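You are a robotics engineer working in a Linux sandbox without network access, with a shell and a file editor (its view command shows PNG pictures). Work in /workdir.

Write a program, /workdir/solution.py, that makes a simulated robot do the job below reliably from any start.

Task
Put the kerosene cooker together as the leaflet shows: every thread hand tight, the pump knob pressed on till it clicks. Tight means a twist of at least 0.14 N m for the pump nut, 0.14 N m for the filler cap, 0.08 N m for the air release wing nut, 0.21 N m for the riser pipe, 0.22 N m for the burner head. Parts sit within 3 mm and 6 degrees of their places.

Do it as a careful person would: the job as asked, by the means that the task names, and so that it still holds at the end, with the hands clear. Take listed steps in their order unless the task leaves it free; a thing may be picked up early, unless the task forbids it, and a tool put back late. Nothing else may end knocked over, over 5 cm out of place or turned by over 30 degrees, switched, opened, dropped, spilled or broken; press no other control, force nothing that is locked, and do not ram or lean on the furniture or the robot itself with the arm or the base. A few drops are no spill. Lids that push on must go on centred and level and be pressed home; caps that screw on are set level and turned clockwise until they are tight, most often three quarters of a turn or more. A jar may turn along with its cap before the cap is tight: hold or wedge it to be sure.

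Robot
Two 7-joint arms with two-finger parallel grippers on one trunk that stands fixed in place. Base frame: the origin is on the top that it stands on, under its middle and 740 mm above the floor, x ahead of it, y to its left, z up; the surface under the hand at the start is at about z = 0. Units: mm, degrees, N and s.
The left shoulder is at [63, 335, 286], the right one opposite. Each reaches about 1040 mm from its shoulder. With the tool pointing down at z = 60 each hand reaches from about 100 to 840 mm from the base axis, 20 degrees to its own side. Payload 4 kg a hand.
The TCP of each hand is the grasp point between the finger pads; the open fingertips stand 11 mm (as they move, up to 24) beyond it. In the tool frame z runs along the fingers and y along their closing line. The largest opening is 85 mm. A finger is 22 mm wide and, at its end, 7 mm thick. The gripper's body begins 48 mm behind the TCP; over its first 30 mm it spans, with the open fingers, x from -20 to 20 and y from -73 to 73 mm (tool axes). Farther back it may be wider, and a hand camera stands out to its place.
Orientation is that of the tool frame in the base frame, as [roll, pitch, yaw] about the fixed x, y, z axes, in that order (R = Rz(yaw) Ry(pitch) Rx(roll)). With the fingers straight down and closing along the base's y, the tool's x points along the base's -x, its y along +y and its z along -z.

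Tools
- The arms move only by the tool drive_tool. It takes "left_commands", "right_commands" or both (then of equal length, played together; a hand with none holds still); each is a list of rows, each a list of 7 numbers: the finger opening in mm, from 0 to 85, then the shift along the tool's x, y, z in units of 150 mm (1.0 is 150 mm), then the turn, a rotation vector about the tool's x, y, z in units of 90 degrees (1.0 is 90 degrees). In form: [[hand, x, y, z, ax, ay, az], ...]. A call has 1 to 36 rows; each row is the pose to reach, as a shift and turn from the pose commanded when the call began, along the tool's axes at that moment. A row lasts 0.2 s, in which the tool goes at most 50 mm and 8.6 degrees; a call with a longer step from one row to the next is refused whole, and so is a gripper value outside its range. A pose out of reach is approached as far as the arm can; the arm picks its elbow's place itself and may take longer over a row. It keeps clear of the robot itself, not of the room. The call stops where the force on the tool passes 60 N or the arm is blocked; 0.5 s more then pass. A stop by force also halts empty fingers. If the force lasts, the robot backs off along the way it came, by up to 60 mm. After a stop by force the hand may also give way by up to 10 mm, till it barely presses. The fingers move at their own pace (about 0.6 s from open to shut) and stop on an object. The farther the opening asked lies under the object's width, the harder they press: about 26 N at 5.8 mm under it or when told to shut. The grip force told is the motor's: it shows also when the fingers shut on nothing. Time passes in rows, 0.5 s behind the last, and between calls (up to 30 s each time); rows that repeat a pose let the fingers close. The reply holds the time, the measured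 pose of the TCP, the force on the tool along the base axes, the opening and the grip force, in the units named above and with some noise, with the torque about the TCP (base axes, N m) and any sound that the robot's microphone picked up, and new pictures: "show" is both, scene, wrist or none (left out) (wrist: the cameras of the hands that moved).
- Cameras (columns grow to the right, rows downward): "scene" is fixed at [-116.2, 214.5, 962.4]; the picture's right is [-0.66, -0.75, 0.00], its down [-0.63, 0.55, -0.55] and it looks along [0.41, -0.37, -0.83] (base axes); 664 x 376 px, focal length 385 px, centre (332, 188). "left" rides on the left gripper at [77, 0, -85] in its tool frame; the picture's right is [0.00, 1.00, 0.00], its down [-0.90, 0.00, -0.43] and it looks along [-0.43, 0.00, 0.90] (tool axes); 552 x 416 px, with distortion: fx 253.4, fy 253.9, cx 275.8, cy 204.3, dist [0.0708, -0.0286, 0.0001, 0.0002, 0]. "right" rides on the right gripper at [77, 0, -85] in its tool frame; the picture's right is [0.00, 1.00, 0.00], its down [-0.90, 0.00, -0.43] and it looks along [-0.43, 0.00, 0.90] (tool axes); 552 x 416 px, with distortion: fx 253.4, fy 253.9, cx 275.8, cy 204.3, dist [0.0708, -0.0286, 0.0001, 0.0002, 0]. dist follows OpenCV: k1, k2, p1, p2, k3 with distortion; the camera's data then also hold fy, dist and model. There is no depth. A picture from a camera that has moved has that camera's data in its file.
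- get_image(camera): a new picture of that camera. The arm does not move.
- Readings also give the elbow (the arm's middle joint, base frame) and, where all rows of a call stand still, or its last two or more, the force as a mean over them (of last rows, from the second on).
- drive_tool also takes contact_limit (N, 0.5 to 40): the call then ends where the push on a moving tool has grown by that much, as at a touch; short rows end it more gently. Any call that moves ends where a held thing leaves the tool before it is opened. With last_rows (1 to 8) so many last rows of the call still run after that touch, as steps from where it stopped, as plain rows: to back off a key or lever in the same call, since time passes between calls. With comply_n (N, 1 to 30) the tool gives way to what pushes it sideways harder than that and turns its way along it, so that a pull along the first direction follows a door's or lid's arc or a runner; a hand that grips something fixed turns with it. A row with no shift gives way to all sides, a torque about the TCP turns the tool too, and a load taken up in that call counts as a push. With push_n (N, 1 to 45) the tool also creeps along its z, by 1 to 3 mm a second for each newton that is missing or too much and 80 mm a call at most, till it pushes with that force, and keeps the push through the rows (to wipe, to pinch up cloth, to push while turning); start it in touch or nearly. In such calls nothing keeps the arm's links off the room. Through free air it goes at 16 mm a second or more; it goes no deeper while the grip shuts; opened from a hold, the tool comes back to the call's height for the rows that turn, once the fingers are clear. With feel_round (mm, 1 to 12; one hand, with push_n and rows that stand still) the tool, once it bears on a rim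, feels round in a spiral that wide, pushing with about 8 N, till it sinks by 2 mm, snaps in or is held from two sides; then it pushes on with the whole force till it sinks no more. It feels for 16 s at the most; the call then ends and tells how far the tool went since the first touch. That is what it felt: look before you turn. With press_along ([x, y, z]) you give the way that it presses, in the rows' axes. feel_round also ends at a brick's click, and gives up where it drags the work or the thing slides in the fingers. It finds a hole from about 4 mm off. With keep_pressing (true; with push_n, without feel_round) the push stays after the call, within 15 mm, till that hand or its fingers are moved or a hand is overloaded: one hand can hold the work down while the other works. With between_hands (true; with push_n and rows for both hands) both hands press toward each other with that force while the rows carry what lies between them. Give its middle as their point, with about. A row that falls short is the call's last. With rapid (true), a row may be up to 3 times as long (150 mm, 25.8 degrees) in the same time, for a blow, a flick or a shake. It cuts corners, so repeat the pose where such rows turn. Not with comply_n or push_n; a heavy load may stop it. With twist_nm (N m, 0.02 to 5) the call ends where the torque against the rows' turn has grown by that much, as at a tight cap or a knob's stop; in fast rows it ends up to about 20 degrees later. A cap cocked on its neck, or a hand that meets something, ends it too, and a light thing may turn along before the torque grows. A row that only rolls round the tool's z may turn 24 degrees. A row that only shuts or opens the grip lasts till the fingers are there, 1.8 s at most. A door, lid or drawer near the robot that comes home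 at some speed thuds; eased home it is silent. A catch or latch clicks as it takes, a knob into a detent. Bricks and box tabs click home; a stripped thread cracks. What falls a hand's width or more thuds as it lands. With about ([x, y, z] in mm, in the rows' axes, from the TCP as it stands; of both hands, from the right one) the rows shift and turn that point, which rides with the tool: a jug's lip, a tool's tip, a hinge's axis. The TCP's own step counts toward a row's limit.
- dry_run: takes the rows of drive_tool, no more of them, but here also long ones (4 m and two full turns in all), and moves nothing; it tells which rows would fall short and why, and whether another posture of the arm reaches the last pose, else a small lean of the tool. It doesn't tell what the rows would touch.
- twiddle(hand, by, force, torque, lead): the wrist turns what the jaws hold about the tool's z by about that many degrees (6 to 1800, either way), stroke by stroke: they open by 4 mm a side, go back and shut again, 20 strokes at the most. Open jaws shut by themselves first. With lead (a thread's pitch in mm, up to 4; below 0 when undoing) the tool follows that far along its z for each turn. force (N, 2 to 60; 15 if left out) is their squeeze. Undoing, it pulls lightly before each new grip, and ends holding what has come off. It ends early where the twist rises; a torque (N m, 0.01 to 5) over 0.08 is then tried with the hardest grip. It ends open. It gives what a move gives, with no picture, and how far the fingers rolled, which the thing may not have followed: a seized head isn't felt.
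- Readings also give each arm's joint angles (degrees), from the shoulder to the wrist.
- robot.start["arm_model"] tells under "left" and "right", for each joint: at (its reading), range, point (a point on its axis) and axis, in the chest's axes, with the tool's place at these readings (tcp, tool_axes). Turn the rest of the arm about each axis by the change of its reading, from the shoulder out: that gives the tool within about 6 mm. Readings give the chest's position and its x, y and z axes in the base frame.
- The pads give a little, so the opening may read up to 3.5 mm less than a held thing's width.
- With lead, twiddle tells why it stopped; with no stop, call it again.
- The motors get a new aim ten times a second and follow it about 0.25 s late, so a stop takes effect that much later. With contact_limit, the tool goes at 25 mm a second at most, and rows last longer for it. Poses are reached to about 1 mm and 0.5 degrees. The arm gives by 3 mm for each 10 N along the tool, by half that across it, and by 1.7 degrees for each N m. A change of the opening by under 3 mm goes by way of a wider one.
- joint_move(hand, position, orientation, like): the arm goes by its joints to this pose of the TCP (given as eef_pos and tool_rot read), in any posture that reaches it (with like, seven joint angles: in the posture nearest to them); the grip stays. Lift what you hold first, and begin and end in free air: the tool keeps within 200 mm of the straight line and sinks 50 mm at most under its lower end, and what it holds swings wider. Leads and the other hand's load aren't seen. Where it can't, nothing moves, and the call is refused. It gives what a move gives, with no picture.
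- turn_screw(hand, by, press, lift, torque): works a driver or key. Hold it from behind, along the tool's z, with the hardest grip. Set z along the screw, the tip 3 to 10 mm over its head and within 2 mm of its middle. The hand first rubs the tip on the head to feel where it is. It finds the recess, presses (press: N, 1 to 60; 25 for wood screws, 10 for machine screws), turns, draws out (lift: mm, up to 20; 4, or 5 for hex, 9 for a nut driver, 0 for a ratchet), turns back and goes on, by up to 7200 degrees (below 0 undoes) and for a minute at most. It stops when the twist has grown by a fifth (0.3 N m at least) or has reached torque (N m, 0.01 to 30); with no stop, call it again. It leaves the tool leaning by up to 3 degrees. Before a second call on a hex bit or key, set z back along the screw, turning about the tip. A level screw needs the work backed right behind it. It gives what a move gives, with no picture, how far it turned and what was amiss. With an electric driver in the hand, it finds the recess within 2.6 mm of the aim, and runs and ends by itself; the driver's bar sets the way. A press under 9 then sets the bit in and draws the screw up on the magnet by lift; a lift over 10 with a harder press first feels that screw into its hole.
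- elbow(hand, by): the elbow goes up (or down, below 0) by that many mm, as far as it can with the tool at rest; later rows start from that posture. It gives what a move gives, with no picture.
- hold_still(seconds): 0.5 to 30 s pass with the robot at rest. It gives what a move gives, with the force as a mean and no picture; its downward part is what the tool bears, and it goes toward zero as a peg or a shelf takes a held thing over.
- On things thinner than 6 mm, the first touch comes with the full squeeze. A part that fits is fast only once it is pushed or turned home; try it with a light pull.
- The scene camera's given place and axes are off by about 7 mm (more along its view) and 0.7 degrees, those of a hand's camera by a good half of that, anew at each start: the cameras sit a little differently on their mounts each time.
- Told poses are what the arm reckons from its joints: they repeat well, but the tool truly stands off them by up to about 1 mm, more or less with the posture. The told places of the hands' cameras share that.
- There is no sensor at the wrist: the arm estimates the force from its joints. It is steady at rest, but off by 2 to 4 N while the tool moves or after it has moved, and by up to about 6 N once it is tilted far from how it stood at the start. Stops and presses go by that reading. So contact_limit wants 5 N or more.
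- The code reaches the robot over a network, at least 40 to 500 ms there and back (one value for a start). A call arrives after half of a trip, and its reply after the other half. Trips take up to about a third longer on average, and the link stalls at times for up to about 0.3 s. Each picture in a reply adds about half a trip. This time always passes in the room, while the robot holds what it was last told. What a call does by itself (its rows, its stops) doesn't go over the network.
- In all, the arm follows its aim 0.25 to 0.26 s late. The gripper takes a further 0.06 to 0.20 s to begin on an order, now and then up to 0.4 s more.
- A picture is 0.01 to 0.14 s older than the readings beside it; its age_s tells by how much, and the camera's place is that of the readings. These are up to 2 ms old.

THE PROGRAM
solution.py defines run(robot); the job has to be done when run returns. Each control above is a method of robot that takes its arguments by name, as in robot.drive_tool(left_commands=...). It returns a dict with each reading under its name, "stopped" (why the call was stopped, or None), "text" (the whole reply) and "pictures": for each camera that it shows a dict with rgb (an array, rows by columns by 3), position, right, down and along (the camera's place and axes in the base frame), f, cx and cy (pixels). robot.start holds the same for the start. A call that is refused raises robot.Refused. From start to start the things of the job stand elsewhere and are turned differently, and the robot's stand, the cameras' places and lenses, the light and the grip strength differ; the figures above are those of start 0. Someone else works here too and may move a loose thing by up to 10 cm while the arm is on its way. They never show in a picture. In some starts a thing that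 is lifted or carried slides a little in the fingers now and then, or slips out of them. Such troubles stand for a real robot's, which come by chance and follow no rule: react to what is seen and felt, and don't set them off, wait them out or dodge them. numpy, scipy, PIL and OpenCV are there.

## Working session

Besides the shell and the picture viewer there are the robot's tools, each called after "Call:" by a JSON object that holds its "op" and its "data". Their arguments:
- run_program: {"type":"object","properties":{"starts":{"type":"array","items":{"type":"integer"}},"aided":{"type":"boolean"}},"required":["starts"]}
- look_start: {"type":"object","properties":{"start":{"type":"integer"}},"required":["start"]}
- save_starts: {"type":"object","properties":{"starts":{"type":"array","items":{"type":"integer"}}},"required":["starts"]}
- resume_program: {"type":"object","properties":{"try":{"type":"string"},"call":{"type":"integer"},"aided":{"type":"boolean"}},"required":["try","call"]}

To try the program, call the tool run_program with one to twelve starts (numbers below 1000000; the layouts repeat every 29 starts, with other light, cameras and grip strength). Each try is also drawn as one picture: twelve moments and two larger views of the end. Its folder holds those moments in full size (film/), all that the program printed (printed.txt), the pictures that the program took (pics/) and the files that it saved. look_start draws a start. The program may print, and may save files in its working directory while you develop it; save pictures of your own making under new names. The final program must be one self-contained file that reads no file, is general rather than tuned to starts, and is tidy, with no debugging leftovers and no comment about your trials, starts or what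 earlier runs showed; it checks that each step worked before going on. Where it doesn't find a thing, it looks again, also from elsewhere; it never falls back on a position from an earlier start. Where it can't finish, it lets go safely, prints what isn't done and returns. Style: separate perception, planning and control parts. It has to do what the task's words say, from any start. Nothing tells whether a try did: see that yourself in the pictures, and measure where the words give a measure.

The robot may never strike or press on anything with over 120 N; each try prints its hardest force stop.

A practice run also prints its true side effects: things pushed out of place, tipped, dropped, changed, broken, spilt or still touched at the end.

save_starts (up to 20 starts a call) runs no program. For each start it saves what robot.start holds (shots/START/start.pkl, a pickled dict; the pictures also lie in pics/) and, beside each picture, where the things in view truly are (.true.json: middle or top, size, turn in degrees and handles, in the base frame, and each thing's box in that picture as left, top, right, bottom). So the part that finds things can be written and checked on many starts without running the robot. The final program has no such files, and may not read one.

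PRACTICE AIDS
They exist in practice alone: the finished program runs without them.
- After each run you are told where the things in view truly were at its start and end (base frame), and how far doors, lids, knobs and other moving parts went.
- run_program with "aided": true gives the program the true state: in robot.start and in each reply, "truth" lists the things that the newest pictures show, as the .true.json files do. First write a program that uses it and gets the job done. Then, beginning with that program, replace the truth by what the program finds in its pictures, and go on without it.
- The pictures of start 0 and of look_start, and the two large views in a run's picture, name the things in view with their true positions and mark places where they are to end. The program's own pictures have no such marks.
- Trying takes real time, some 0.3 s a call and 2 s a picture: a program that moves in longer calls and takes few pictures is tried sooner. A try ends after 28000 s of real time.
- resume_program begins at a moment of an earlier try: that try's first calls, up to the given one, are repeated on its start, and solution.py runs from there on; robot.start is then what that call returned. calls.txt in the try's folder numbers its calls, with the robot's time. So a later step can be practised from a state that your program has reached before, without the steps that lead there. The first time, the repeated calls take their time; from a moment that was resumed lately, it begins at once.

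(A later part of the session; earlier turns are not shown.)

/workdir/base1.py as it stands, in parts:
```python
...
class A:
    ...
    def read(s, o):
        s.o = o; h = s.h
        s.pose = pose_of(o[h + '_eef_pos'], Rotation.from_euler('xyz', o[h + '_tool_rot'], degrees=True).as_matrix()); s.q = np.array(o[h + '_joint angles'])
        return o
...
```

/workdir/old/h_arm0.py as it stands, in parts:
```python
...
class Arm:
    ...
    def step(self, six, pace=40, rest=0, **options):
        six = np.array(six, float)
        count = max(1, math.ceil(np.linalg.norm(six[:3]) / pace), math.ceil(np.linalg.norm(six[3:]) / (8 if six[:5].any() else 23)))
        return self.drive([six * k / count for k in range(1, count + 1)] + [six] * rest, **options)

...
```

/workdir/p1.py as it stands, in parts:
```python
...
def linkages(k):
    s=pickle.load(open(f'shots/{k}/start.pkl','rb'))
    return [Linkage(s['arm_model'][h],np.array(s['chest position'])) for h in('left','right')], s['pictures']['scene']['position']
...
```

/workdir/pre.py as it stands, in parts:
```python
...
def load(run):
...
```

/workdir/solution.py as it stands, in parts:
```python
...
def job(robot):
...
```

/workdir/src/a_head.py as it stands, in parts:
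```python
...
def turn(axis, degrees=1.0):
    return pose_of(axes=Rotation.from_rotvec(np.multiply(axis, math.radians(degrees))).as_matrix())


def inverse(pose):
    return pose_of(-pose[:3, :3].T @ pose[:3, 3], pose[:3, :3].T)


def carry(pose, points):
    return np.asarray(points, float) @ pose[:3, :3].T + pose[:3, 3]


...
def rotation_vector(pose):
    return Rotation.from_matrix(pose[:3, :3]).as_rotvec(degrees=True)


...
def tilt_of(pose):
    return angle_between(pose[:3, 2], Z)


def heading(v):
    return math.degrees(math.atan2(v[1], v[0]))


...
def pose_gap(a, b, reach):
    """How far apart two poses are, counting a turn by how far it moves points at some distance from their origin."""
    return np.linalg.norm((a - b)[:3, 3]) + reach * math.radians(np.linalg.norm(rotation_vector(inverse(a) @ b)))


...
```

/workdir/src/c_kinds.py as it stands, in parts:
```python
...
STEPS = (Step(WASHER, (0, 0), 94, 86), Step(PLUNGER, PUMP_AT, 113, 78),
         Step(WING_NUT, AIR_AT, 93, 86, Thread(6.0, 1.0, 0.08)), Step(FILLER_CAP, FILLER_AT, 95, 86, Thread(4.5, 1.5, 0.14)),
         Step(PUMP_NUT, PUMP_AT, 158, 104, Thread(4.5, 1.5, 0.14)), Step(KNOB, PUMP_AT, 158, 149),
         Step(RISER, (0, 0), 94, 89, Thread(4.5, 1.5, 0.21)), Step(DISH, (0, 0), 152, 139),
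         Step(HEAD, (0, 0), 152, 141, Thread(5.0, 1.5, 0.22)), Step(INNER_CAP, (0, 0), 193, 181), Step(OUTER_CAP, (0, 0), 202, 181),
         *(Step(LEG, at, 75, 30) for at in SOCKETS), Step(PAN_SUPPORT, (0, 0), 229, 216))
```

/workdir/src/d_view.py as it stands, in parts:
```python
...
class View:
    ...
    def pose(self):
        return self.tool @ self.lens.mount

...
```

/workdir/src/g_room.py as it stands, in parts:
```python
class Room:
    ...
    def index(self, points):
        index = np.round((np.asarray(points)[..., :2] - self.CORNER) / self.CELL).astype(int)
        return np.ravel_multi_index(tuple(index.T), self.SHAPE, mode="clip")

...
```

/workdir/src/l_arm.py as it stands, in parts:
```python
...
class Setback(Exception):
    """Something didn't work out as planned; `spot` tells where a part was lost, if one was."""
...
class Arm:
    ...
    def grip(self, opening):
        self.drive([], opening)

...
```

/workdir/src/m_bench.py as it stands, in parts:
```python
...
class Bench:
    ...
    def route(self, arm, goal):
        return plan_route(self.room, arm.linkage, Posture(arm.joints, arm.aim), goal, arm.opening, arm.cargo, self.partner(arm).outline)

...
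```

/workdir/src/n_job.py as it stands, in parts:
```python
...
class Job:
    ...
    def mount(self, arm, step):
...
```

```bash
cd /workdir; cat > trace.py <<'EOF'


# ---- dev tracing (not part of the final program) ----
import pickle as _pk, time as _time, traceback as _tb, io as _io, os as _os, resource as _res
_G = globals(); _LOG = open('log.txt', 'w'); _S = dict(t=0.0, calls=0, truth=None, kind=None, views=0); _REC = open('rec.pkl', 'wb')
np.set_printoptions(precision=1, suppress=True, linewidth=220)
def _log(*a): print('%6.1f #%d' % (_S['t'], _S['calls']), *a, file=_LOG, flush=True)
class _P(_pk.Pickler):
    def persistent_id(s, o):
        if isinstance(o, Kind): return ('kind', o.name)
        if isinstance(o, type) and _G.get(o.__name__) is o and o.__module__ == __name__: return ('class', o.__name__)
        if isinstance(o, View) and hasattr(o, 'no'): return ('view', o.no, o.lens.mount.tolist(), None if o.lens.table is None else o.lens.table.tolist())
        if o is _S.get('robot'): return ('robot',)
def _rec(*o): _P(_REC).dump(o); _REC.flush()
def _th(t): return 'None' if t is None else f'{t.kind.name[-9:]} q{t.quality:.2f} n{t.edges} {t.middle} t{tilt_of(t.pose):.1f}'
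def _true(name=None):
    return [(t['centre'], t['tilt']) + ((t['yaw'],) if 'tank' in t['name'] else ()) for t in _S['truth'] or [] if t['name'] == (name or _S['kind'])] if _S['truth'] else ''
def _wrap(owner, name, after=None, before=None):
    f = owner[name] if isinstance(owner, dict) else getattr(owner, name)
    def g(*a, **k):
        if before: before(*a, **k)
        t0 = _time.process_time(); r = f(*a, **k); _S['cpu'] = _time.process_time() - t0
        if after: after(r, *a, **k)
        return r
    owner.__setitem__(name, g) if isinstance(owner, dict) else setattr(owner, name, g)
def _noted(r, arm, reply):
    _S['t'] = reply['time_s']
    if reply.get('truth'): _S['truth'] = reply['truth']
    if reply.get('heard'): _log('HEARD', reply['heard'])
    if reply.get('stopped') and 'as much as was asked' not in reply['stopped']: _log('STOPPED', arm.side, reply['stopped'][:140], arm.pose[:3, 3], reply[arm.side + '_ft_force'])
    if arm.fell_short: _log('SHORT', [v for k, v in reply.items() if 'out of reach' in k], arm.joints)
    arm.force = reply[arm.side + '_ft_force']
_wrap(Arm, 'note', _noted)
def _count(arm, control, **k): _S['calls'] += 1
_wrap(Arm, 'call', before=_count)
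def _looked(v, arm):
    v.no = _S['views']; _S['views'] += 1; p = arm.reply['pictures'][arm.side]
    _rec('view', v.no, arm.side, {**p, 'rgb': cv2.imencode('.png', np.asarray(p['rgb']))[1].tobytes()}, v.tool, v.width, arm.reply.get('truth'), _S['t'])
_wrap(Arm, 'look', _looked)
_init = Setback.__init__
def _sb(s, m, spot=None): _init(s, m, spot); _log('SETBACK', m, spot, '<'.join(f.name for f in _tb.extract_stack()[-2::-1] if f.name != 'g')[:70])
Setback.__init__ = _sb
_wrap(Arm, 'follow', lambda r, arm, route: _log('  went', arm.side, arm.aim[:3, 3], len(route.postures), 'tres', route.trespass, arm.joints.round()))
_wrap(Arm, 'probe', lambda r, arm, pose, force, **k: _log('  probe', force, r, 'left %.1f' % pose_gap(arm.pose, pose, 0), 'part', (arm.pose @ arm.load.held)[:3, 3] if arm.load else '', arm.force))
_wrap(Arm, 'feel_round', lambda r, arm: _log('  felt', arm.pose[:3, 3], arm.reply['text'][-200:].replace('\n', ' ') if 0 else {k: v for k, v in arm.reply.items() if not k.startswith(('left_', 'right_', 'chest', 'text', 'pictures', 'truth', 'time'))}))
def _recorded(name, show):
    def after(r, *a, **k): _log(' ', name, 'v%d' % (_S['views'] - 1), show(r, *a), '%.1fs' % _S['cpu'])
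    _wrap(_G, name, after, lambda *a, **k: _rec('call', name, a, k))
_recorded('find_again', lambda r, views, thing, *a: f'{_th(r)} moved {r.middle - thing.middle if r else 0} {_true()}')
_recorded('find_in_hand', lambda r, view, kind, held, *a: f'q{r.quality:.2f} n{r.edges} d{(r.pose - held)[:3, 3]} r{rotation_vector(r.pose @ inverse(held))} at {carry(view.tool @ r.pose, kind.middle)} {_true()}')
_recorded('find_cooker', lambda r, view, tank, *a: f'q{r.quality:.2f} n{r.edges} d{(r.pose - tank)[:3, 3]} at {r.pose[:3, 3]} {heading(r.pose[:3, 0]):.1f} {_true("cooker tank")}')
_recorded('find_on_cooker', lambda r, views, thing, *a: f'{_th(r)} d{(r.pose - thing.pose)[:3, 3]} {_true()}')
_wrap(_G, 'find_large', lambda r, *a: _log('  large', _th(r), '%.1fs' % _S['cpu']))
_wrap(_G, 'find_lying_rod', lambda r, *a: _log('  lying', _th(r), '%.1fs' % _S['cpu']))
_wrap(_G, 'find_rods', lambda r, *a: _log('  rods', [_th(t) for t in r]))
_wrap(_G, 'find_small', lambda r, *a: _log('  small %.1fs' % _S['cpu'], *('\n      ' + _th(t) for t in r)))
_wrap(Planner, 'choose', lambda p, pl, *a: _log('  plan', p and ('LR'[pl.linkages.index(p.linkage)], round(p.cost, 1), 'lean %.0f' % tilt_of(p.grip.pose @ turn(X, 180)), None if p.spot is None else (p.spot[:3, 3], round(tilt_of(p.spot)))), '%.1fs' % _S['cpu']))
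_wrap(Job, 'lift', lambda r, job, arm, *a: _log('  lifted', arm.width, arm.squeeze, arm.load.held[:3, 3]))
_wrap(Screwing, 'stroke', lambda r, s, end: _log('  stroke %.0f/%.0f twist %.2f under %.1f' % (s.turned, s.needed, r, s.under), s.arm.pose[:3, 3], s.arm.force, s.arm.joints[[2, 6]]))
_wrap(Bench, 'search', before=lambda b, kind, spot, *a: _log('SEARCH', kind.name, spot))
def _step(job, step):
    _S['kind'] = step.kind.name; _log('==', step.kind.name, 'cpu %.0f' % _time.process_time(), 'mem %d' % (_res.getrusage(_res.RUSAGE_SELF).ru_maxrss // 1024), _time.strftime('%H:%M:%S'))
    b = _io.BytesIO(); keep = [(a.reply, a.sounds) for a in job.bench.arms]
    for a in job.bench.arms: a.reply = None
    _P(b).dump(job); _rec('state', STEPS.index(step), _S['calls'], b.getvalue())
    for a, (r, s) in zip(job.bench.arms, keep): a.reply = r
_wrap(Job, 'carry_out', before=_step)
_run = run
def run(robot):
    _S['robot'] = robot; _log('pid', _os.getpid(), _os.getcwd(), _os.uname()[1], _time.strftime('%H:%M:%S'))
    try: _run(robot)
    except BaseException: _log(_tb.format_exc()); raise
    finally: _log('END cpu %.0f' % _time.process_time(), _time.strftime('%H:%M:%S'))
EOF
cat > build.sh <<'EOF'
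#!/bin/bash
# usage: build.sh [extra files]
cd /workdir
cat src/a_head.py src/b_shapes.py src/c_hand.py src/c_kinds.py src/d_view.py src/e_calib.py src/e_find.py src/f_kin.py src/g_room.py src/i_route.py src/j_survey.py src/k_grasp.py src/l_arm.py src/m_bench.py src/n_job.py "$@" > solution.py
python -c "import ast;ast.parse(open('solution.py').read())" && wc -l solution.py
EOF
chmod +x build.sh; ./build.sh trace.py; (cd tmp; python ../solution.py && echo ok); hostname; nohup bash -c 'for i in $(seq 1 200); do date; ps -eo pid,rss,pcpu,cmd --sort=-rss | head -4 | cut -c1-120; sleep 30; done' > tmp/ps.txt 2>&1 &
```

```text
2157 solution.py
okbash: hostname: command not found
```

Call:
{"op": "run_program", "data": {"starts": [14,9], "aided": true}}

```text
start 14: the program ran to its end; ended at 3432 s after 774 calls; force stops 0; side effects: tf frame was pushed out of place; picture: runs/017_start14/film.png
truly, at the start (base frame, mm): cooker tank middle [390.0, -60.0, 57.0], turned 66.0 degrees; pump plunger middle [202.0, 78.0, 46.0], turned -83.0 degrees; fibre washer middle [219.0, -287.0, 18.0], turned -90.0 degrees; priming dish middle [395.0, -262.0, 15.0], turned -166.0 degrees; inner burner cap middle [236.0, -191.0, 11.0], turned 133.0 degrees; outer burner cap middle [522.0, -475.0, 15.0], turned 24.0 degrees; cooker leg middle [178.0, 285.0, 106.0], turned -83.0 degrees; cooker leg middle [184.0, 233.0, 106.0], turned -83.0 degrees; cooker leg middle [190.0, 181.0, 106.0], turned -83.0 degrees; cooker leg middle [196.0, 130.0, 106.0], turned -83.0 degrees; pan support middle [408.0, 204.0, 11.0], turned 12.0 degrees; pump nut middle [150.0, -67.0, 8.0], turned 18.0 degrees; pump knob middle [413.0, -582.0, 13.0], turned 50.0 degrees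; filler cap middle [210.0, -32.0, 9.0], turned 163.0 degrees; air release wing nut middle [325.0, -422.0, 22.0], turned 87.0 degrees; riser pipe middle [64.0, -214.0, 32.0], turned 47.0 degrees
truly, at the end (base frame, mm): cooker tank middle [392.0, -61.0, 57.0], turned 62.0 degrees; pump plunger middle [417.0, -14.0, 118.0], turned -82.0 degrees; fibre washer middle [391.0, -61.0, 88.0], turned -148.0 degrees; priming dish middle [395.0, -262.0, 15.0], turned -166.0 degrees; inner burner cap middle [236.0, -191.0, 11.0], turned 133.0 degrees; outer burner cap middle [522.0, -475.0, 15.0], turned 24.0 degrees; cooker leg middle [178.0, 285.0, 106.0], turned -83.0 degrees; cooker leg middle [184.0, 233.0, 106.0], turned -83.0 degrees; cooker leg middle [190.0, 181.0, 106.0], turned -83.0 degrees; cooker leg middle [196.0, 130.0, 106.0], turned -83.0 degrees; pan support middle [408.0, 204.0, 11.0], turned 12.0 degrees; pump nut middle [150.0, -67.0, 8.0], turned 18.0 degrees; pump knob middle [413.0, -582.0, 13.0], turned 50.0 degrees; filler cap middle [366.0, -108.0, 95.0], turned -106.0 degrees; air release wing nut middle [441.0, -87.0, 100.0], turned -172.0 degrees; riser pipe middle [64.0, -214.0, 32.0], turned 47.0 degrees
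fibre washer: done
pump plunger: done
air release wing nut: done
filler cap: it neither tightens nor comes off
filler cap: it isn't where it was seen
filler cap: it isn't where it was seen
filler cap: it isn't where it was seen
filler cap: it isn't where it was seen
filler cap: it isn't where it was seen
filler cap: it isn't where it was seen
filler cap: it isn't where it was seen
filler cap: it isn't where it was seen
filler cap: the fingers didn't close on it
Stopped: the filler cap could not be mounted. Not done: filler cap, pump nut, pump knob, riser pipe, priming dish, burner head, inner burner cap, outer burner cap, cooker leg, cooker leg, cooker leg, cooker leg, pan support.

start 9: the program ran to its end; ended at 3316 s after 753 calls; force stops 0; side effects: tf frame tipped; tf frame was pushed out of place; tf frame is still touched; picture: runs/017_start9/film.png
truly, at the start (base frame, mm): cooker tank middle [414.0, -119.0, 57.0], turned -87.0 degrees; pump plunger middle [137.0, 14.0, 46.0], turned -80.0 degrees; fibre washer middle [219.0, -337.0, 18.0], turned -90.0 degrees; inner burner cap middle [543.0, -597.0, 11.0], turned 136.0 degrees; outer burner cap middle [579.0, -313.0, 15.0], turned 176.0 degrees; cooker leg middle [100.0, 219.0, 106.0], turned -80.0 degrees; cooker leg middle [109.0, 168.0, 106.0], turned -80.0 degrees; cooker leg middle [118.0, 117.0, 106.0], turned -80.0 degrees; cooker leg middle [128.0, 65.0, 106.0], turned -80.0 degrees; pan support middle [344.0, 164.0, 11.0], turned 98.0 degrees; pump nut middle [272.0, -204.0, 8.0], turned 141.0 degrees; pump knob middle [380.0, -609.0, 13.0], turned -164.0 degrees; filler cap middle [170.0, -273.0, 9.0], turned -178.0 degrees; air release wing nut middle [226.0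, -191.0, 14.0], turned -92.0 degrees; riser pipe middle [361.0, -537.0, 40.0], turned 24.0 degrees; burner head middle [504.0, -311.0, 20.0], turned -86.0 degrees
truly, at the end (base frame, mm): cooker tank middle [412.0, -117.0, 57.0], turned -88.0 degrees; pump plunger middle [414.0, -171.0, 118.0], turned -63.0 degrees; fibre washer middle [412.0, -118.0, 88.0], turned -148.0 degrees; priming dish middle [192.0, -121.0, 7.0], turned -22.0 degrees; inner burner cap middle [543.0, -597.0, 11.0], turned 136.0 degrees; outer burner cap middle [579.0, -313.0, 15.0], turned 176.0 degrees; cooker leg middle [100.0, 219.0, 106.0], turned -80.0 degrees; cooker leg middle [109.0, 168.0, 106.0], turned -80.0 degrees; cooker leg middle [118.0, 117.0, 106.0], turned -80.0 degrees; cooker leg middle [128.0, 65.0, 106.0], turned -80.0 degrees; pan support middle [344.0, 164.0, 11.0], turned 98.0 degrees; pump nut middle [272.0, -204.0, 8.0], turned 141.0 degrees; pump knob middle [380.0, -609.0, 13.0], turned -164.0 degrees; filler cap middle [410.0, -63.0, 95.0], turned -103.0 degrees; air release wing nut middle [356.0, -119.0, 100.0], turned 9.0 degrees; riser pipe middle [361.0, -537.0, 40.0], turned 24.0 degrees
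fibre washer: done
pump plunger: done
air release wing nut: it jammed on the thread
air release wing nut: done
filler cap: it neither tightens nor comes off
filler cap: it isn't where it was seen
filler cap: it isn't where it was seen
filler cap: it isn't where it was seen
filler cap: the hand met something on the way to it
filler cap: it isn't where it was seen
filler cap: it isn't where it was seen
filler cap: it isn't where it was seen
filler cap: it isn't where it was seen
Stopped: the filler cap could not be mounted. Not done: filler cap, pump nut, pump knob, riser pipe, priming dish, burner head, inner burner cap, outer burner cap, cooker leg, cooker leg, cooker leg, cooker leg, pan support.
```

```bash
cd /workdir; head -20 tmp/ps.txt; ls -la runs/017_start14 | head -20; cut -c1-230 runs/017_start14/log.txt | head -150
```

```text
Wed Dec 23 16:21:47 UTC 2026
  PID   RSS %CPU CMD
    1 13520  0.2 /process_api --firecracker-init --addr 0.0.0.0:2024 --max-ws-buffer-size 32768 --block-local-connection
  445  5172  0.0 bash /dev/fd/3
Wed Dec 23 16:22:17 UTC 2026
  PID   RSS %CPU CMD
    1 13520  0.2 /process_api --firecracker-init --addr 0.0.0.0:2024 --max-ws-buffer-size 32768 --block-local-connection
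  445  5172  0.0 bash /dev/fd/3
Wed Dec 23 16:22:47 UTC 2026
  PID   RSS %CPU CMD
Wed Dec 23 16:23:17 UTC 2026
  PID   RSS %CPU CMD
total 92832
drwxr-xr-x  4 agent agent     4096 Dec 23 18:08 .
drwxr-xr-x 34 agent agent     4096 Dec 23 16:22 ..
-rw-r--r--  1 agent agent    18000 Jan  1  1970 calls.txt
drwxr-xr-x  2 agent agent     4096 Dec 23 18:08 film
-rw-r--r--  1 agent agent  1550112 Jan  1  1970 film.png
-rw-r--r--  1 agent agent    51408 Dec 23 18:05 log.txt
drwxr-xr-x  2 agent agent    20480 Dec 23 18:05 pics
-rw-r--r--  1 agent agent      691 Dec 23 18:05 printed.txt
-rw-r--r--  1 agent agent 93268067 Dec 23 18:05 rec.pkl
-rw-r--r--  1 agent agent   111656 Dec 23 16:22 solution.py
   0.0 #0 pid 5248 /workdir/runs/017_start14 vm 16:22:41
  24.1 #14 SETBACK the right arm refused a move (it found no way there; nothing moved) None call<swing<follow<travel<view_from<<genexpr><explore<survey<run<run<<m
  24.1 #15 SETBACK the right arm refused a move (it found no way there; nothing moved) None call<swing<follow<travel<view_from<<genexpr><explore<survey<run<run<<m
  24.1 #15 SETBACK the left arm has no free way None travel<view_from<<genexpr><explore<survey<run<run<<module><_run_code<_
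  24.1 #15 SETBACK the right arm has no free way None travel<view_from<<genexpr><explore<survey<run<run<<module><_run_code<_
  24.1 #15 SETBACK the left arm has no free way None travel<view_from<<genexpr><explore<survey<run<run<<module><_run_code<_
  24.1 #15 SETBACK the left arm has no free way None travel<view_from<<genexpr><explore<survey<run<run<<module><_run_code<_
  24.1 #15 SETBACK the left arm has no free way None travel<view_from<<genexpr><explore<survey<run<run<<module><_run_code<_
  24.1 #15 SETBACK the left arm has no free way None travel<view_from<<genexpr><explore<survey<run<run<<module><_run_code<_
  24.1 #15 SETBACK the left arm has no free way None travel<view_from<<genexpr><explore<survey<run<run<<module><_run_code<_
  24.1 #15 SETBACK the left arm has no free way None travel<view_from<<genexpr><explore<survey<run<run<<module><_run_code<_
  24.1 #15 SETBACK the left arm has no free way None travel<view_from<<genexpr><explore<survey<run<run<<module><_run_code<_
  34.1 #16   went right [ 423.7 -539.9  335. ] 1 tres 0.0 [-30.  15.   0.  84.  -0.  81.   0.]
  34.1 #16 SETBACK the left arm has no free way None travel<view_from<<genexpr><explore<survey<run<run<<module><_run_code<_
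  34.1 #16 SETBACK the right arm has no free way None travel<view_from<<genexpr><explore<survey<run<run<<module><_run_code<_
  42.3 #17   went right [222.2 -89.5 315. ] 1 tres 3.0 [ 34.  -1. -21. 106.  -0.  75. -79.]
  50.0 #20   went right [ 360.  -329.9  335. ] 1 tres 0.0 [  8.  -1.   8. 103.   0.  79.   0.]
  50.0 #20 SETBACK the left arm has no free way None travel<view_from<<genexpr><explore<survey<run<run<<module><_run_code<_
  50.0 #20 SETBACK the left arm has no free way None travel<view_from<<genexpr><explore<survey<run<run<<module><_run_code<_
  54.0 #21   went left [480.  330.1 335. ] 1 tres 2.0 [ 0. 15.  0. 84. -0. 81.  1.]
  58.9 #22   went right [373.1 134.4 315. ] 1 tres 0.0 [ 56.  36.   1.  55.  -1.  90. -79.]
  65.0 #24   went right [ 272.1 -117.8  335. ] 1 tres 0.0 [ 40.  -1.  -4. 102.  -0.  79.   1.]
  67.2 #25   went left [316.1 194.  315. ] 1 tres 0.0 [ 21.  -2.  -6. 107.  -0.  75.   1.]
  74.9 #28   went right [ 516.  -216.2  315. ] 1 tres 0.0 [ 15.  22.   2.  77.  -0.  81. -79.]
  80.9 #30   went left [428.7 238.2 315. ] 1 tres 0.0 [10. 10. -4. 94.  1. 76. 80.]
  81.8 #31   large tank q0.62 n2177 [389.  -60.9  56.5] t0.0 3.7s
  90.8 #32   went right [ 423.7 -539.9  335. ] 1 tres 0.0 [-28.  15.   3.  84.  -1.  81.   1.]
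  99.8 #33   went left [  -5.4 -135.3  315. ] 1 tres 0.0 [ 97.  22.  -2.  77.   1.  81. -81.]
 105.9 #35   went left [272.1 118.  335. ] 1 tres 0.0 [ 55.  -2.   9. 103.   0.  78.  -0.]
 110.9 #36   went right [ 620.  -329.9  315. ] 1 tres 0.0 [  0.  36.   0.  54.  -0.  90. -80.]
 117.0 #38   went left [341.4 400.3 315. ] 1 tres 0.0 [-10.  -2.   4. 107.   0.  75. -80.]
 127.1 #40   went right [ 316.1 -466.   315. ] 1 tres 0.0 [-29.  -2.  -1. 107.  -0.  75.  80.]
 137.2 #42   went left [603.4 194.6 315. ] 1 tres 0.0 [14. 36. -0. 55.  0. 90. 80.]
 143.4 #44   went left [357.  627.1 335. ] 1 tres 0.0 [-44.  15.   2.  84.  -1.  81.   1.]
 153.4 #46   went right [109.1 137.5 315. ] 2 tres 0.0 [ 82.  22.  -3.  77.   1.  81. -81.]
 154.3 #47   large rts board q0.72 n1114 [ 329.3 -375.     4. ] t0.0 1.0s
 154.3 #47   large od holder q0.65 n977 [189.4 181.   20. ] t0.0 1.1s
 154.3 #47   rods ['p plunger q0.50 n145 [201.4  77.4  46. ] t0.1', 'ooker leg q0.46 n285 [194.7 129.3 105.6] t0.4', 'ooker leg q0.50 n295 [189.1 181.9 105.5] t0.3', 'ooker leg q0.61 n287 [183.2 232.6 105.5] t0.6', 'ooker leg q0.5
 154.3 #47   large n support q0.66 n3089 [408.  203.2  11. ] t0.0 1.5s
 165.5 #49   went right [ 349.8 -407.5  335. ] 2 tres 0.0 [ -3.  -2.  12. 103.   0.  78.   0.]
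 173.5 #51   went left [389.  -60.9 175. ] 2 tres 0.0 [ 51.  34.   2.  85.  -1.  62. 121.]
 181.6 #53   went left [389.  -60.9 175. ] 1 tres 0.0 [50. 34.  1. 84. -1. 62.  1.]
 189.7 #55   went left [389.  -60.9 175. ] 1 tres 0.0 [  51.   34.    2.   85.   -1.   62. -119.]
 198.3 #57   went left [349.8 252.5 335. ] 1 tres 0.0 [ 16.  -1.   2. 103.  -0.  78.   0.]
 205.2 #58   went right [389.8 -60.6 175. ] 1 tres 0.0 [  40.   24.    1.  102.   -1.   54. -119.]
 213.2 #60   went right [389.8 -60.6 175. ] 1 tres 0.0 [ 39.  24.  -1. 102.   0.  54.  -0.]
 221.3 #62   went right [389.8 -60.6 175. ] 1 tres 0.0 [ 37.  24.  -3. 102.   1.  54. 119.]
 222.2 #63   large rts board q0.75 n1122 [ 329.9 -375.3    4. ] t0.0 0.9s
 222.2 #63   large od holder q0.68 n980 [189.7 181.1  20. ] t0.0 1.2s
 222.2 #63   rods ['p plunger q0.55 n147 [201.6  77.6  46. ] t0.4', 'ooker leg q0.47 n283 [194.9 129.4 105.6] t0.3', 'ooker leg q0.48 n295 [189.4 180.8 105.5] t0.3', 'ooker leg q0.59 n289 [183.3 232.4 105.5] t0.4', 'ooker leg q0.5
 222.2 #63   large n support q0.69 n3093 [408.  203.9  11. ] t0.0 1.7s
 222.2 #63   small 27.5s 
      pump nut q0.75 n222 [150.3 -67.1   7.4] t0.0 
      pump knob q0.75 n171 [ 413.8 -581.6   12.5] t0.0 
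      iller cap q0.72 n291 [209.4 -32.    8.4] t0.0 
      re washer q0.68 n155 [ 219.  -287.1   17.5] t0.0 
      urner cap q0.68 n225 [ 522.7 -474.5   14.4] t0.0 
      iser pipe q0.67 n301 [  63.5 -214.8   31.5] t0.0 
      rner head q0.64 n393 [ 210.6 -432.1   34. ] t0.0 
      urner cap q0.63 n185 [ 235.7 -191.6   10.6] t0.0 
      ming dish q0.61 n567 [ 395.3 -262.    14.4] t0.0 
       wing nut q0.51 n158 [ 325.1 -422.2   22. ] t0.0
 222.2 #63 == fibre washer cpu 60 mem 342 16:28:23
 222.2 #63   plan ('L', np.float64(2.7), 'lean 0', None) 0.6s
 260.6 #65   went right [ 272.1 -542.   335. ] 1 tres 0.0 [-33.  -2.  12. 103.   0.  79.  -0.]
 265.4 #66   went left [ 219.  -287.1  157.7] 1 tres 0.0 [ 76.  52.   1.  52.  -0.  76. -75.]
 266.3 #67   find_again v23 re washer q0.63 n68 [ 218.8 -287.    17.5] t0.0 moved [-0.2  0.2 -0. ] [([219.0, -287.0, 18.0], 0)] 0.1s
 268.9 #69   find_again v24 re washer q0.70 n166 [ 218.8 -287.    17.5] t0.0 moved [ 0. -0.  0.] [([219.0, -287.0, 18.0], 0)] 0.1s
 271.9 #70   probe 10 False left 0.4 part  [-0.1, -0.2, 1.1]
 275.1 #72   lifted 24.8 24.2 [-0.1  0.  21.6]
 282.4 #74   went left [389.3 -60.1 140.6] 2 tres 0.0 [49. 36. -2. 87.  1. 56.  3.]
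 283.3 #75   find_in_hand v25 q0.57 n93 d[-0.4  0.  -0. ] r[-0. -0. -0.] at [388.7 -60.  120.3] [([389.0, -60.0, 121.0], 1)] 0.2s
 283.3 #75   find_cooker v25 q0.58 n555 d[ 0.4 -0.6 -0. ] at [389.7 -60.7  -0. ] 66.2 [([390.0, -60.0, 57.0], 0, 66.0)] 0.1s
 285.9 #77   find_in_hand v26 q0.61 n93 d[-0.1 -0.   0. ] r[0. 0. 0.] at [390.4 -60.8 102.7] [([391.0, -61.0, 103.0], 1)] 0.2s
 285.9 #77   find_cooker v26 q0.55 n555 d[0.2 0.1 0.1] at [389.9 -60.6   0.1] 66.2 [([390.0, -60.0, 57.0], 0, 66.0)] 0.1s
 289.6 #79   probe 6 True left 6.2 part [389.7 -60.3  88.1] [0.1, 0.9, 1.1]
 292.9 #82   find_cooker v27 q0.57 n616 d[-0.2  0.1 -0.1] at [389.7 -60.4  -0. ] 66.1 [([390.0, -60.0, 57.0], 0, 66.0)] 0.1s
 292.9 #82   find_on_cooker v27 re washer q0.54 n88 [389.6 -60.5  87.3] t0.0 d[-0.  -0.1 -0.1] [([390.0, -61.0, 88.0], 0)] 0.1s
 292.9 #82 == pump plunger cpu 63 mem 342 16:30:12
 292.9 #82   plan ('L', np.float64(1.0), 'lean 0', None) 0.5s
 297.4 #84   went left [200.8  76.7 208.1] 1 tres 0.0 [ 57.   5.  -4. 121.   1.  54. -17.]
 298.3 #85   find_again v28 p plunger q0.50 n46 [201.7  77.7  46. ] t0.1 moved [0.1 0.1 0. ] [([202.0, 78.0, 46.0], 0)] 0.1s
 300.9 #87   find_again v29 p plunger q0.56 n100 [201.8  77.8  46. ] t0.2 moved [ 0.1  0.1 -0. ] [([202.0, 78.0, 46.0], 0)] 0.1s
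 303.9 #88   probe 10 False left 0.8 part  [-0.1, -0.6, 1.4]
 308.4 #90   lifted 5.9 23.3 [-0.9 -0.  81.7]
 310.9 #91   went left [412.3 -11.6 219.7] 1 tres 0.0 [44. 29. -0. 85.  0. 67. -5.]
 311.8 #92   find_in_hand v30 q0.49 n77 d[-1.3 -0.1 -0. ] r[ 0.  -0.4  0. ] at [410.6 -10.8 178.3] [([412.0, -11.0, 178.0], 0)] 0.2s
 311.8 #92   find_cooker v30 q0.63 n551 d[-0.3 -0.2  0. ] at [389.4 -60.6  -0. ] 66.2 [([390.0, -60.0, 57.0], 0, 66.0)] 0.1s
 314.5 #94   find_in_hand v31 q0.53 n78 d[ 0.3 -0.1  0. ] r[0.  0.1 0. ] at [411.8 -10.9 160.1] [([413.0, -12.0, 160.0], 0)] 0.2s
 314.5 #94   find_cooker v31 q0.64 n564 d[0.  0.2 0. ] at [389.4 -60.4  -0. ] 66.2 [([390.0, -60.0, 57.0], 0, 66.0)] 0.1s
 320.7 #96   probe 6 True left 3.7 part [410.9 -11.1  78. ] [-0.2, -0.4, 2.6]
 324.1 #99   find_cooker v32 q0.64 n664 d[ 0.1 -0.1 -0. ] at [389.5 -60.5  -0. ] 66.2 [([390.0, -60.0, 57.0], 0, 66.0)] 0.1s
 324.1 #99   find_on_cooker v32 p plunger q0.43 n74 [411.1 -11.3 118.1] t0.2 d[-0.  -0.1  0.2] [([411.0, -11.0, 118.0], 0)] 0.1s
 324.1 #99 == air release wing nut cpu 65 mem 342 16:31:05
 324.1 #99   plan ('R', np.float64(2.5), 'lean 0', None) 0.5s
 331.0 #101   went right [ 325.1 -422.2  166.1] 1 tres 0.0 [-16.   8.   4. 128.  -1.  44. -73.]
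 331.9 #102   find_again v33  wing nut q0.56 n79 [ 324.9 -422.5   22. ] t0.0 moved [-0.2 -0.3  0. ] [([325.0, -422.0, 22.0], 0)] 0.3s
 334.7 #104   find_again v34  wing nut q0.64 n178 [ 325.2 -421.8   22. ] t0.0 moved [ 0.2  0.7 -0. ] [([325.0, -422.0, 22.0], 0)] 0.3s
 338.0 #105   probe 10 False left 0.4 part  [0.6, -0.8, 1.2]
 340.6 #107   lifted 4.1 21.0 [-0.5 -0.  37.6]
 343.5 #108   went left [349.8 252.5 335. ] 1 tres 0.0 [ 18.  -1.   3. 103.   0.  78.   0.]
 352.8 #109   went right [440.4 -82.7 155.6] 1 tres 0.0 [32. 29. -2. 98.  1. 53. 92.]
 353.7 #110   find_in_hand v35 q0.76 n12 d[-4.2 -0.   5.7] r[ 0.  -4.9  0. ] at [442.6 -85.7 126.1] [([441.0, -84.0, 132.0], 1)] 0.2s
 353.7 #110   find_cooker v35 q0.62 n739 d[-0.2  0.4  0.1] at [389.3 -60.1   0.1] 66.3 [([390.0, -60.0, 57.0], 0, 66.0)] 0.1s
 358.2 #112   went right [439.9 -81.8 161.6] 2 tres 0.0 [26. 29. -4. 97. -4. 54. 98.]
 359.1 #113   find_in_hand v36 q0.72 n12 d[0.1 0.  0. ] r[-0.  0.  0.] at [440.5 -82.6 132.4] [([439.0, -81.0, 138.0], 5)] 0.2s
 359.1 #113   find_cooker v36 q0.63 n719 d[-0.   0.4 -0.1] at [389.3 -59.8   0. ] 66.3 [([390.0, -60.0, 57.0], 0, 66.0)] 0.1s
 361.7 #115   find_in_hand v37 q0.76 n12 d[-0.  0. -0.] r[-0.  0.  0.] at [441.  -82.5 113.5] [([440.0, -81.0, 119.0], 5)] 0.2s
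 361.7 #115   find_cooker v37 q0.63 n715 d[ 0.2 -0.1 -0. ] at [389.5 -59.9  -0. ] 66.3 [([390.0, -60.0, 57.0], 0, 66.0)] 0.1s
 365.4 #117   probe 6 True left 7.2 part [440.6 -82.3  88.6] [0.2, -1.7, 1.1]
 372.6 #119   stroke 180/2160 twist -0.08 under 8.0 [440.8 -82.4 131.4] [-0.1, 0.3, -1.0] [ 49.3 -61.9]
 374.4 #120 SHORT ['row 1'] [ 55.   32.8  27.9 100.7 -12.8  50.1 -76.5]
 383.3 #123   stroke 360/2160 twist -0.12 under 8.0 [440.  -81.5 128.3] [-0.6, 0.1, 0.1] [ 60.9 -48.3]
 386.0 #124 SHORT ['row 1'] [ 39.4  31.2   9.1 100.2  -5.8  49.1 -81.4]
 394.9 #127   stroke 540/2160 twist -0.10 under 8.0 [440.1 -81.7 128.3] [-0.4, -0.6, -0.5] [ 61.  -48.5]
 397.5 #128 SHORT ['row 1'] [ 40.6  31.4  10.9 100.3  -7.1  49.2 -80.5]
 406.6 #131   stroke 720/2160 twist -0.01 under 8.0 [440.  -82.5 127.5] [-0.1, -2.0, -0.4] [ 60.9 -48.1]
 409.3 #132 SHORT ['row 1'] [ 38.4  31.3   8.  100.4  -5.5  48.8 -82. ]
 418.4 #135   stroke 900/2160 twist 0.07 under 8.0 [440.4 -82.1 127.3] [-0.9, -0.9, -0.3] [ 59.  -49.3]
 420.6 #136 SHORT ['row 1'] [ 48.8  32.4  23.4 100.9 -16.   50.  -72.3]
 430.1 #139   stroke 1080/2160 twist 0.02 under 8.0 [441.7 -83.8 126.8] [-1.1, -0.2, -0.9] [ 62.6 -47.1]
 432.4 #140 SHORT ['row 1'] [ 48.6  32.5  23.5 100.8 -15.9  50.1 -71.9]
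 441.9 #143   stroke 1260/2160 twist -0.10 under 8.0 [441.3 -83.7 126.5] [0.3, 0.0, 0.1] [ 65.  -46.1]
 444.5 #144 SHORT ['row 1'] [ 43.7  31.8  15.9 100.5 -10.6  49.3 -76.8]
 453.8 #147   stroke 1440/2160 twist 0.05 under 8.0 [441.1 -83.1 125.4] [0.2, -0.8, -1.1] [ 61.4 -48.1]
 456.2 #148 SHORT ['row 1'] [ 43.4  31.8  15.4 100.7 -10.3  48.9 -77.4]
 465.6 #151   stroke 1620/2160 twist 0.04 under 8.0 [441.4 -83.5 125.4] [-1.1, -0.1, -0.9] [ 60.8 -48.4]
 468.2 #152 SHORT ['row 1'] [ 40.9  31.6  12.  100.5  -8.2  48.8 -79.3]
 477.3 #155   stroke 1800/2160 twist 0.11 under 8.0 [439.8 -81.6 124.7] [0.4, 0.2, -1.2] [ 58.8 -49.4]
 479.5 #156 SHORT ['row 1'] [ 48.8  32.7  23.2 100.9 -15.8  49.8 -72.6]
 488.4 #159   stroke 1980/2160 twist 0.00 under 8.0 [439.9 -82.6 123.8] [-1.0, -1.2, -1.1] [ 62.5 -46.8]
 490.6 #160 SHORT ['row 1'] [ 48.9  32.7  23.4 101.1 -16.1  49.6 -72.3]
 502.2 #163   stroke 2160/2160 twist -0.11 under 8.0 [440.3 -81.9 123.4] [-1.1, -1.2, 0.1] [ -26.3 -104.3]
 511.0 #165 STOPPED right stopped in row 18 (right hand): the torque grew by the amount asked; the commanded pose is now the measured one [440.9 -83.  123.5] [0.3, -2.5, 0.8]
 512.3 #166   stroke 2276/2160 twist 0.56 under 8.0 [441.2 -82.5 123.5] [-0.7, -0.1, 0.6] [-65.8 -67.7]
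 514.5 #168   find_cooker v38 q0.65 n616 d[-0.2 -0.6  0.1] at [389.2 -60.5   0. ] 65.7 [([389.0, -61.0, 57.0], 0, 66.0)] 0.2s
 514.5 #168   find_on_cooker v38  wing nut q0.38 n92 [440.4 -83.4  99.5] t0.3 d[ 0.  -0.  -0.6] [([440.0, -84.0, 100.0], 0)] 0.1s
 514.5 #168 == filler cap cpu 69 mem 342 16:36:32
 514.5 #168   plan ('R', np.float64(2.6), 'lean 0', None) 1.6s
 519.7 #170   went left [480.  330.1 335. ] 1 tres 0.0 [ 0. 15.  0. 84.  0. 81.  0.]
 526.0 #172   went right [209.4 -32.  146.7] 2 tres 0.0 [ 62.  17.  -2. 121.   0.  42.  -4.]
 526.9 #173   find_again v39 iller cap q0.77 n115 [209.4 -31.8   8.5] t0.0 moved [-0.   0.2  0.1] [([210.0, -32.0, 9.0], 0)] 0.1s
 529.5 #175   find_again v40 iller cap q0.79 n281 [209.3 -31.5   8.5] t0.0 moved [-0.1  0.3 -0.1] [([210.0, -32.0, 9.0], 0)] 0.2s
 532.6 #176   probe 10 False left 0.7 part  [-0.1, 0.6, 0.5]
 535.9 #178   lifted 34.3 20.1 [-0.9 -0.  26.5]
 545.5 #180   went right [ 366.2 -109.3  146.6] 2 tres 0.0 [ 34.  22.  -2. 113.   1.  45. 119.]
 546.4 #181   find_in_hand v41 q0.71 n151 d[0.4 0.1 0. ] r[-0.  0. -0.] at [ 366.2 -109.2  128.7] [([367.0, -110.0, 129.0], 0)] 0.2s
 546.4 #181   find_cooker v41 q0.59 n599 d[ 0.   0.3 -0.1] at [389.3 -60.2  -0. ] 65.8 [([389.0, -61.0, 57.0], 0, 66.0)] 0.1s
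 549.3 #183   find_in_hand v42 q0.67 n151 d[0.  0.1 0. ] r[-0.  0. -0.] at [ 367.3 -109.4  110.6] [([368.0, -110.0, 111.0], 0)] 0.2s
 549.3 #183   find_cooker v42 q0.59 n578 d[-0.   0.1 -0. ] at [389.3 -60.   -0. ] 65.7 [([389.0, -61.0, 57.0], 0, 66.0)] 0.2s
```

```bash
cd /workdir; cut -c1-200 runs/017_start14/log.txt | sed -n 151,260p | grep -v "went\|no free way"; tail -3 runs/017_start14/log.txt; grep -h "STOPPED" runs/017_start*/log.txt | cut -c1-220
```

```text
 552.5 #185   probe 6 True left 8.5 part [ 367.2 -109.3   90.5] [0.0, -1.5, 0.2]
 561.2 #187   stroke 240/1080 twist 0.02 under 8.0 [ 367.9 -109.5  115.9] [-1.5, -1.8, 0.4] [ 63.1 -76.2]
 563.5 #188 SHORT ['row 1'] [  52.    25.8   22.4  115.9  -14.7   41.  -104.8]
 575.3 #191   stroke 480/1080 twist -0.08 under 8.0 [ 365.7 -110.   114.1] [-0.1, -0.2, -0.1] [ 81.4 -63.8]
 588.9 #195   stroke 720/1080 twist 0.10 under 8.0 [ 367.6 -108.8  114. ] [-2.1, -1.2, 0.6] [ 78.2 -65.1]
 591.6 #196 SHORT ['row 1'] [  54.4   26.3   25.3  116.1  -16.5   41.1 -103.1]
 602.4 #199   stroke 960/1080 twist 0.11 under 8.0 [ 366.3 -111.6  112.8] [-1.5, -1.4, -0.1] [ 78.6 -64.6]
 605.1 #200 SHORT ['row 1'] [  55.1   26.3   26.5  116.6  -17.3   40.8 -102.3]
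 616.7 #203   stroke 1200/1080 twist 0.02 under 7.8 [ 365.4 -109.   113.4] [-0.1, -0.3, -1.5] [ 79. -65.]
 619.4 #204 SHORT ['row 1'] [ 58.3  27.   30.5 116.5 -20.   41.7 -99.6]
 631.0 #207   stroke 1440/1080 twist 0.11 under 7.9 [ 365.  -109.3  113.4] [-1.5, 0.9, 0.4] [ 80.4 -63.8]
 644.2 #211   stroke 1680/1080 twist 0.01 under 8.0 [ 368.1 -109.7  112.8] [-0.2, -0.6, -1.1] [ 79.3 -64.2]
 646.7 #212 SHORT ['row 1'] [ 60.3  27.7  33.8 116.5 -22.5  42.  -97.1]
 658.1 #215   stroke 1920/1080 twist 0.11 under 8.0 [ 365.2 -108.5  113. ] [-0.8, -0.8, 0.2] [ 80.2 -63.7]
 663.9 #218   probe 7 True left 18.5 part [ 366.  -110.6   86.5] [-2.4, -2.7, -0.6]
 666.2 #220 SETBACK it neither tightens nor comes off [ 367.1 -109.3   90.5] take_off<run<mount<carry_out<run<run<<module><_run_code<_run_module_as
 666.2 #220 SEARCH filler cap [ 367.1 -109.3   90.5]
 682.1 #225   small 0.8s
 712.2 #231   small 1.6s
 761.5 #241   small 3.6s
 945.2 #281   small 28.9s 
      pump nut q0.75 n205 [150.4 -67.4   7.4] t0.0 
      pump knob q0.74 n180 [ 413.8 -581.7   12.6] t0.0 
      ming dish q0.66 n539 [ 395.  -261.7   14.4] t0.0 
      rner head q0.66 n497 [ 210.3 -432.4   34.1] t0.0 
      urner cap q0.66 n222 [ 522.4 -474.5   14.4] t0.0 
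      iser pipe q0.54 n298 [  63.9 -214.8   31.5] t0.0 
      urner cap q0.52 n148 [ 236.1 -191.5   10.5] t0.0 
      iller cap q0.29 n199 [420.9 623.3  16.9] t94.6
 945.2 #281   plan ('L', np.float64(11.5), 'lean 90', (array([620. , 358.5,  17.3]), 90)) 2.2s
 984.8 #285   find_again v67 iller cap q0.29 n107 [421.2 628.2   8.5] t0.0 moved [ 0.3  4.8 -8.4] [([366.0, -108.0, 95.0], 0)] 0.3s
 984.8 #285 SETBACK it isn't where it was seen [420.9 623.3  16.9] confirm<take<carry_out<run<run<<module><_run_code<_run_module_as_main
 984.8 #285 SEARCH filler cap [420.9 623.3  16.9]
 998.4 #290   small 1.3s 
      iller cap q0.35 n128 [415.7 626.6   8.5] t0.0
1015.6 #294   small 1.8s 
      iller cap q0.29 n251 [415.6 624.4  18.2] t90.1
1041.0 #300   small 3.5s 
      iller cap q0.35 n258 [239.6 624.1  17. ] t92.5
1261.5 #345   small 59.9s 
      pump nut q0.76 n179 [150.1 -67.5   7.5] t0.0 
      urner cap q0.44 n210 [507.1 432.5  13.6] t89.3 
      iser pipe q0.43 n318 [258.5 959.2  31.5] t0.0 
      urner cap q0.36 n249 [503.6 410.4  20.6] t86.6 
      rner head q0.35 n392 [ 265.5 1026.9   21.2] t74.0 
      iller cap q0.33 n270 [256.2 628.8  16.8] t89.1 
      pump knob q0.31 n235 [507.6 481.2  12.9] t87.3 
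      ming dish q0.27 n512 [418.3 639.7   6.5] t0.0
3427.6 #773 SETBACK the filler cap could not be mounted None carry_out<run<run<<module><_run_code<_run_module_as_main
3431.7 #774   went right [ 349.8 -407.5  335. ] 1 tres 0.0 [  4.  -2.  19. 103.   1.  78.  -1.]
3431.7 #774 END cpu 742 18:05:22
 511.0 #165 STOPPED right stopped in row 18 (right hand): the torque grew by the amount asked; the commanded pose is now the measured one [440.9 -83.  123.5] [0.3, -2.5, 0.8]
 768.2 #240 STOPPED left stopped in row 6 (left hand): the torque grew by the amount asked; the commanded pose is now the measured one [ 356.  -122.2  123.6] [-0.2, 0.1, -0.1]
```

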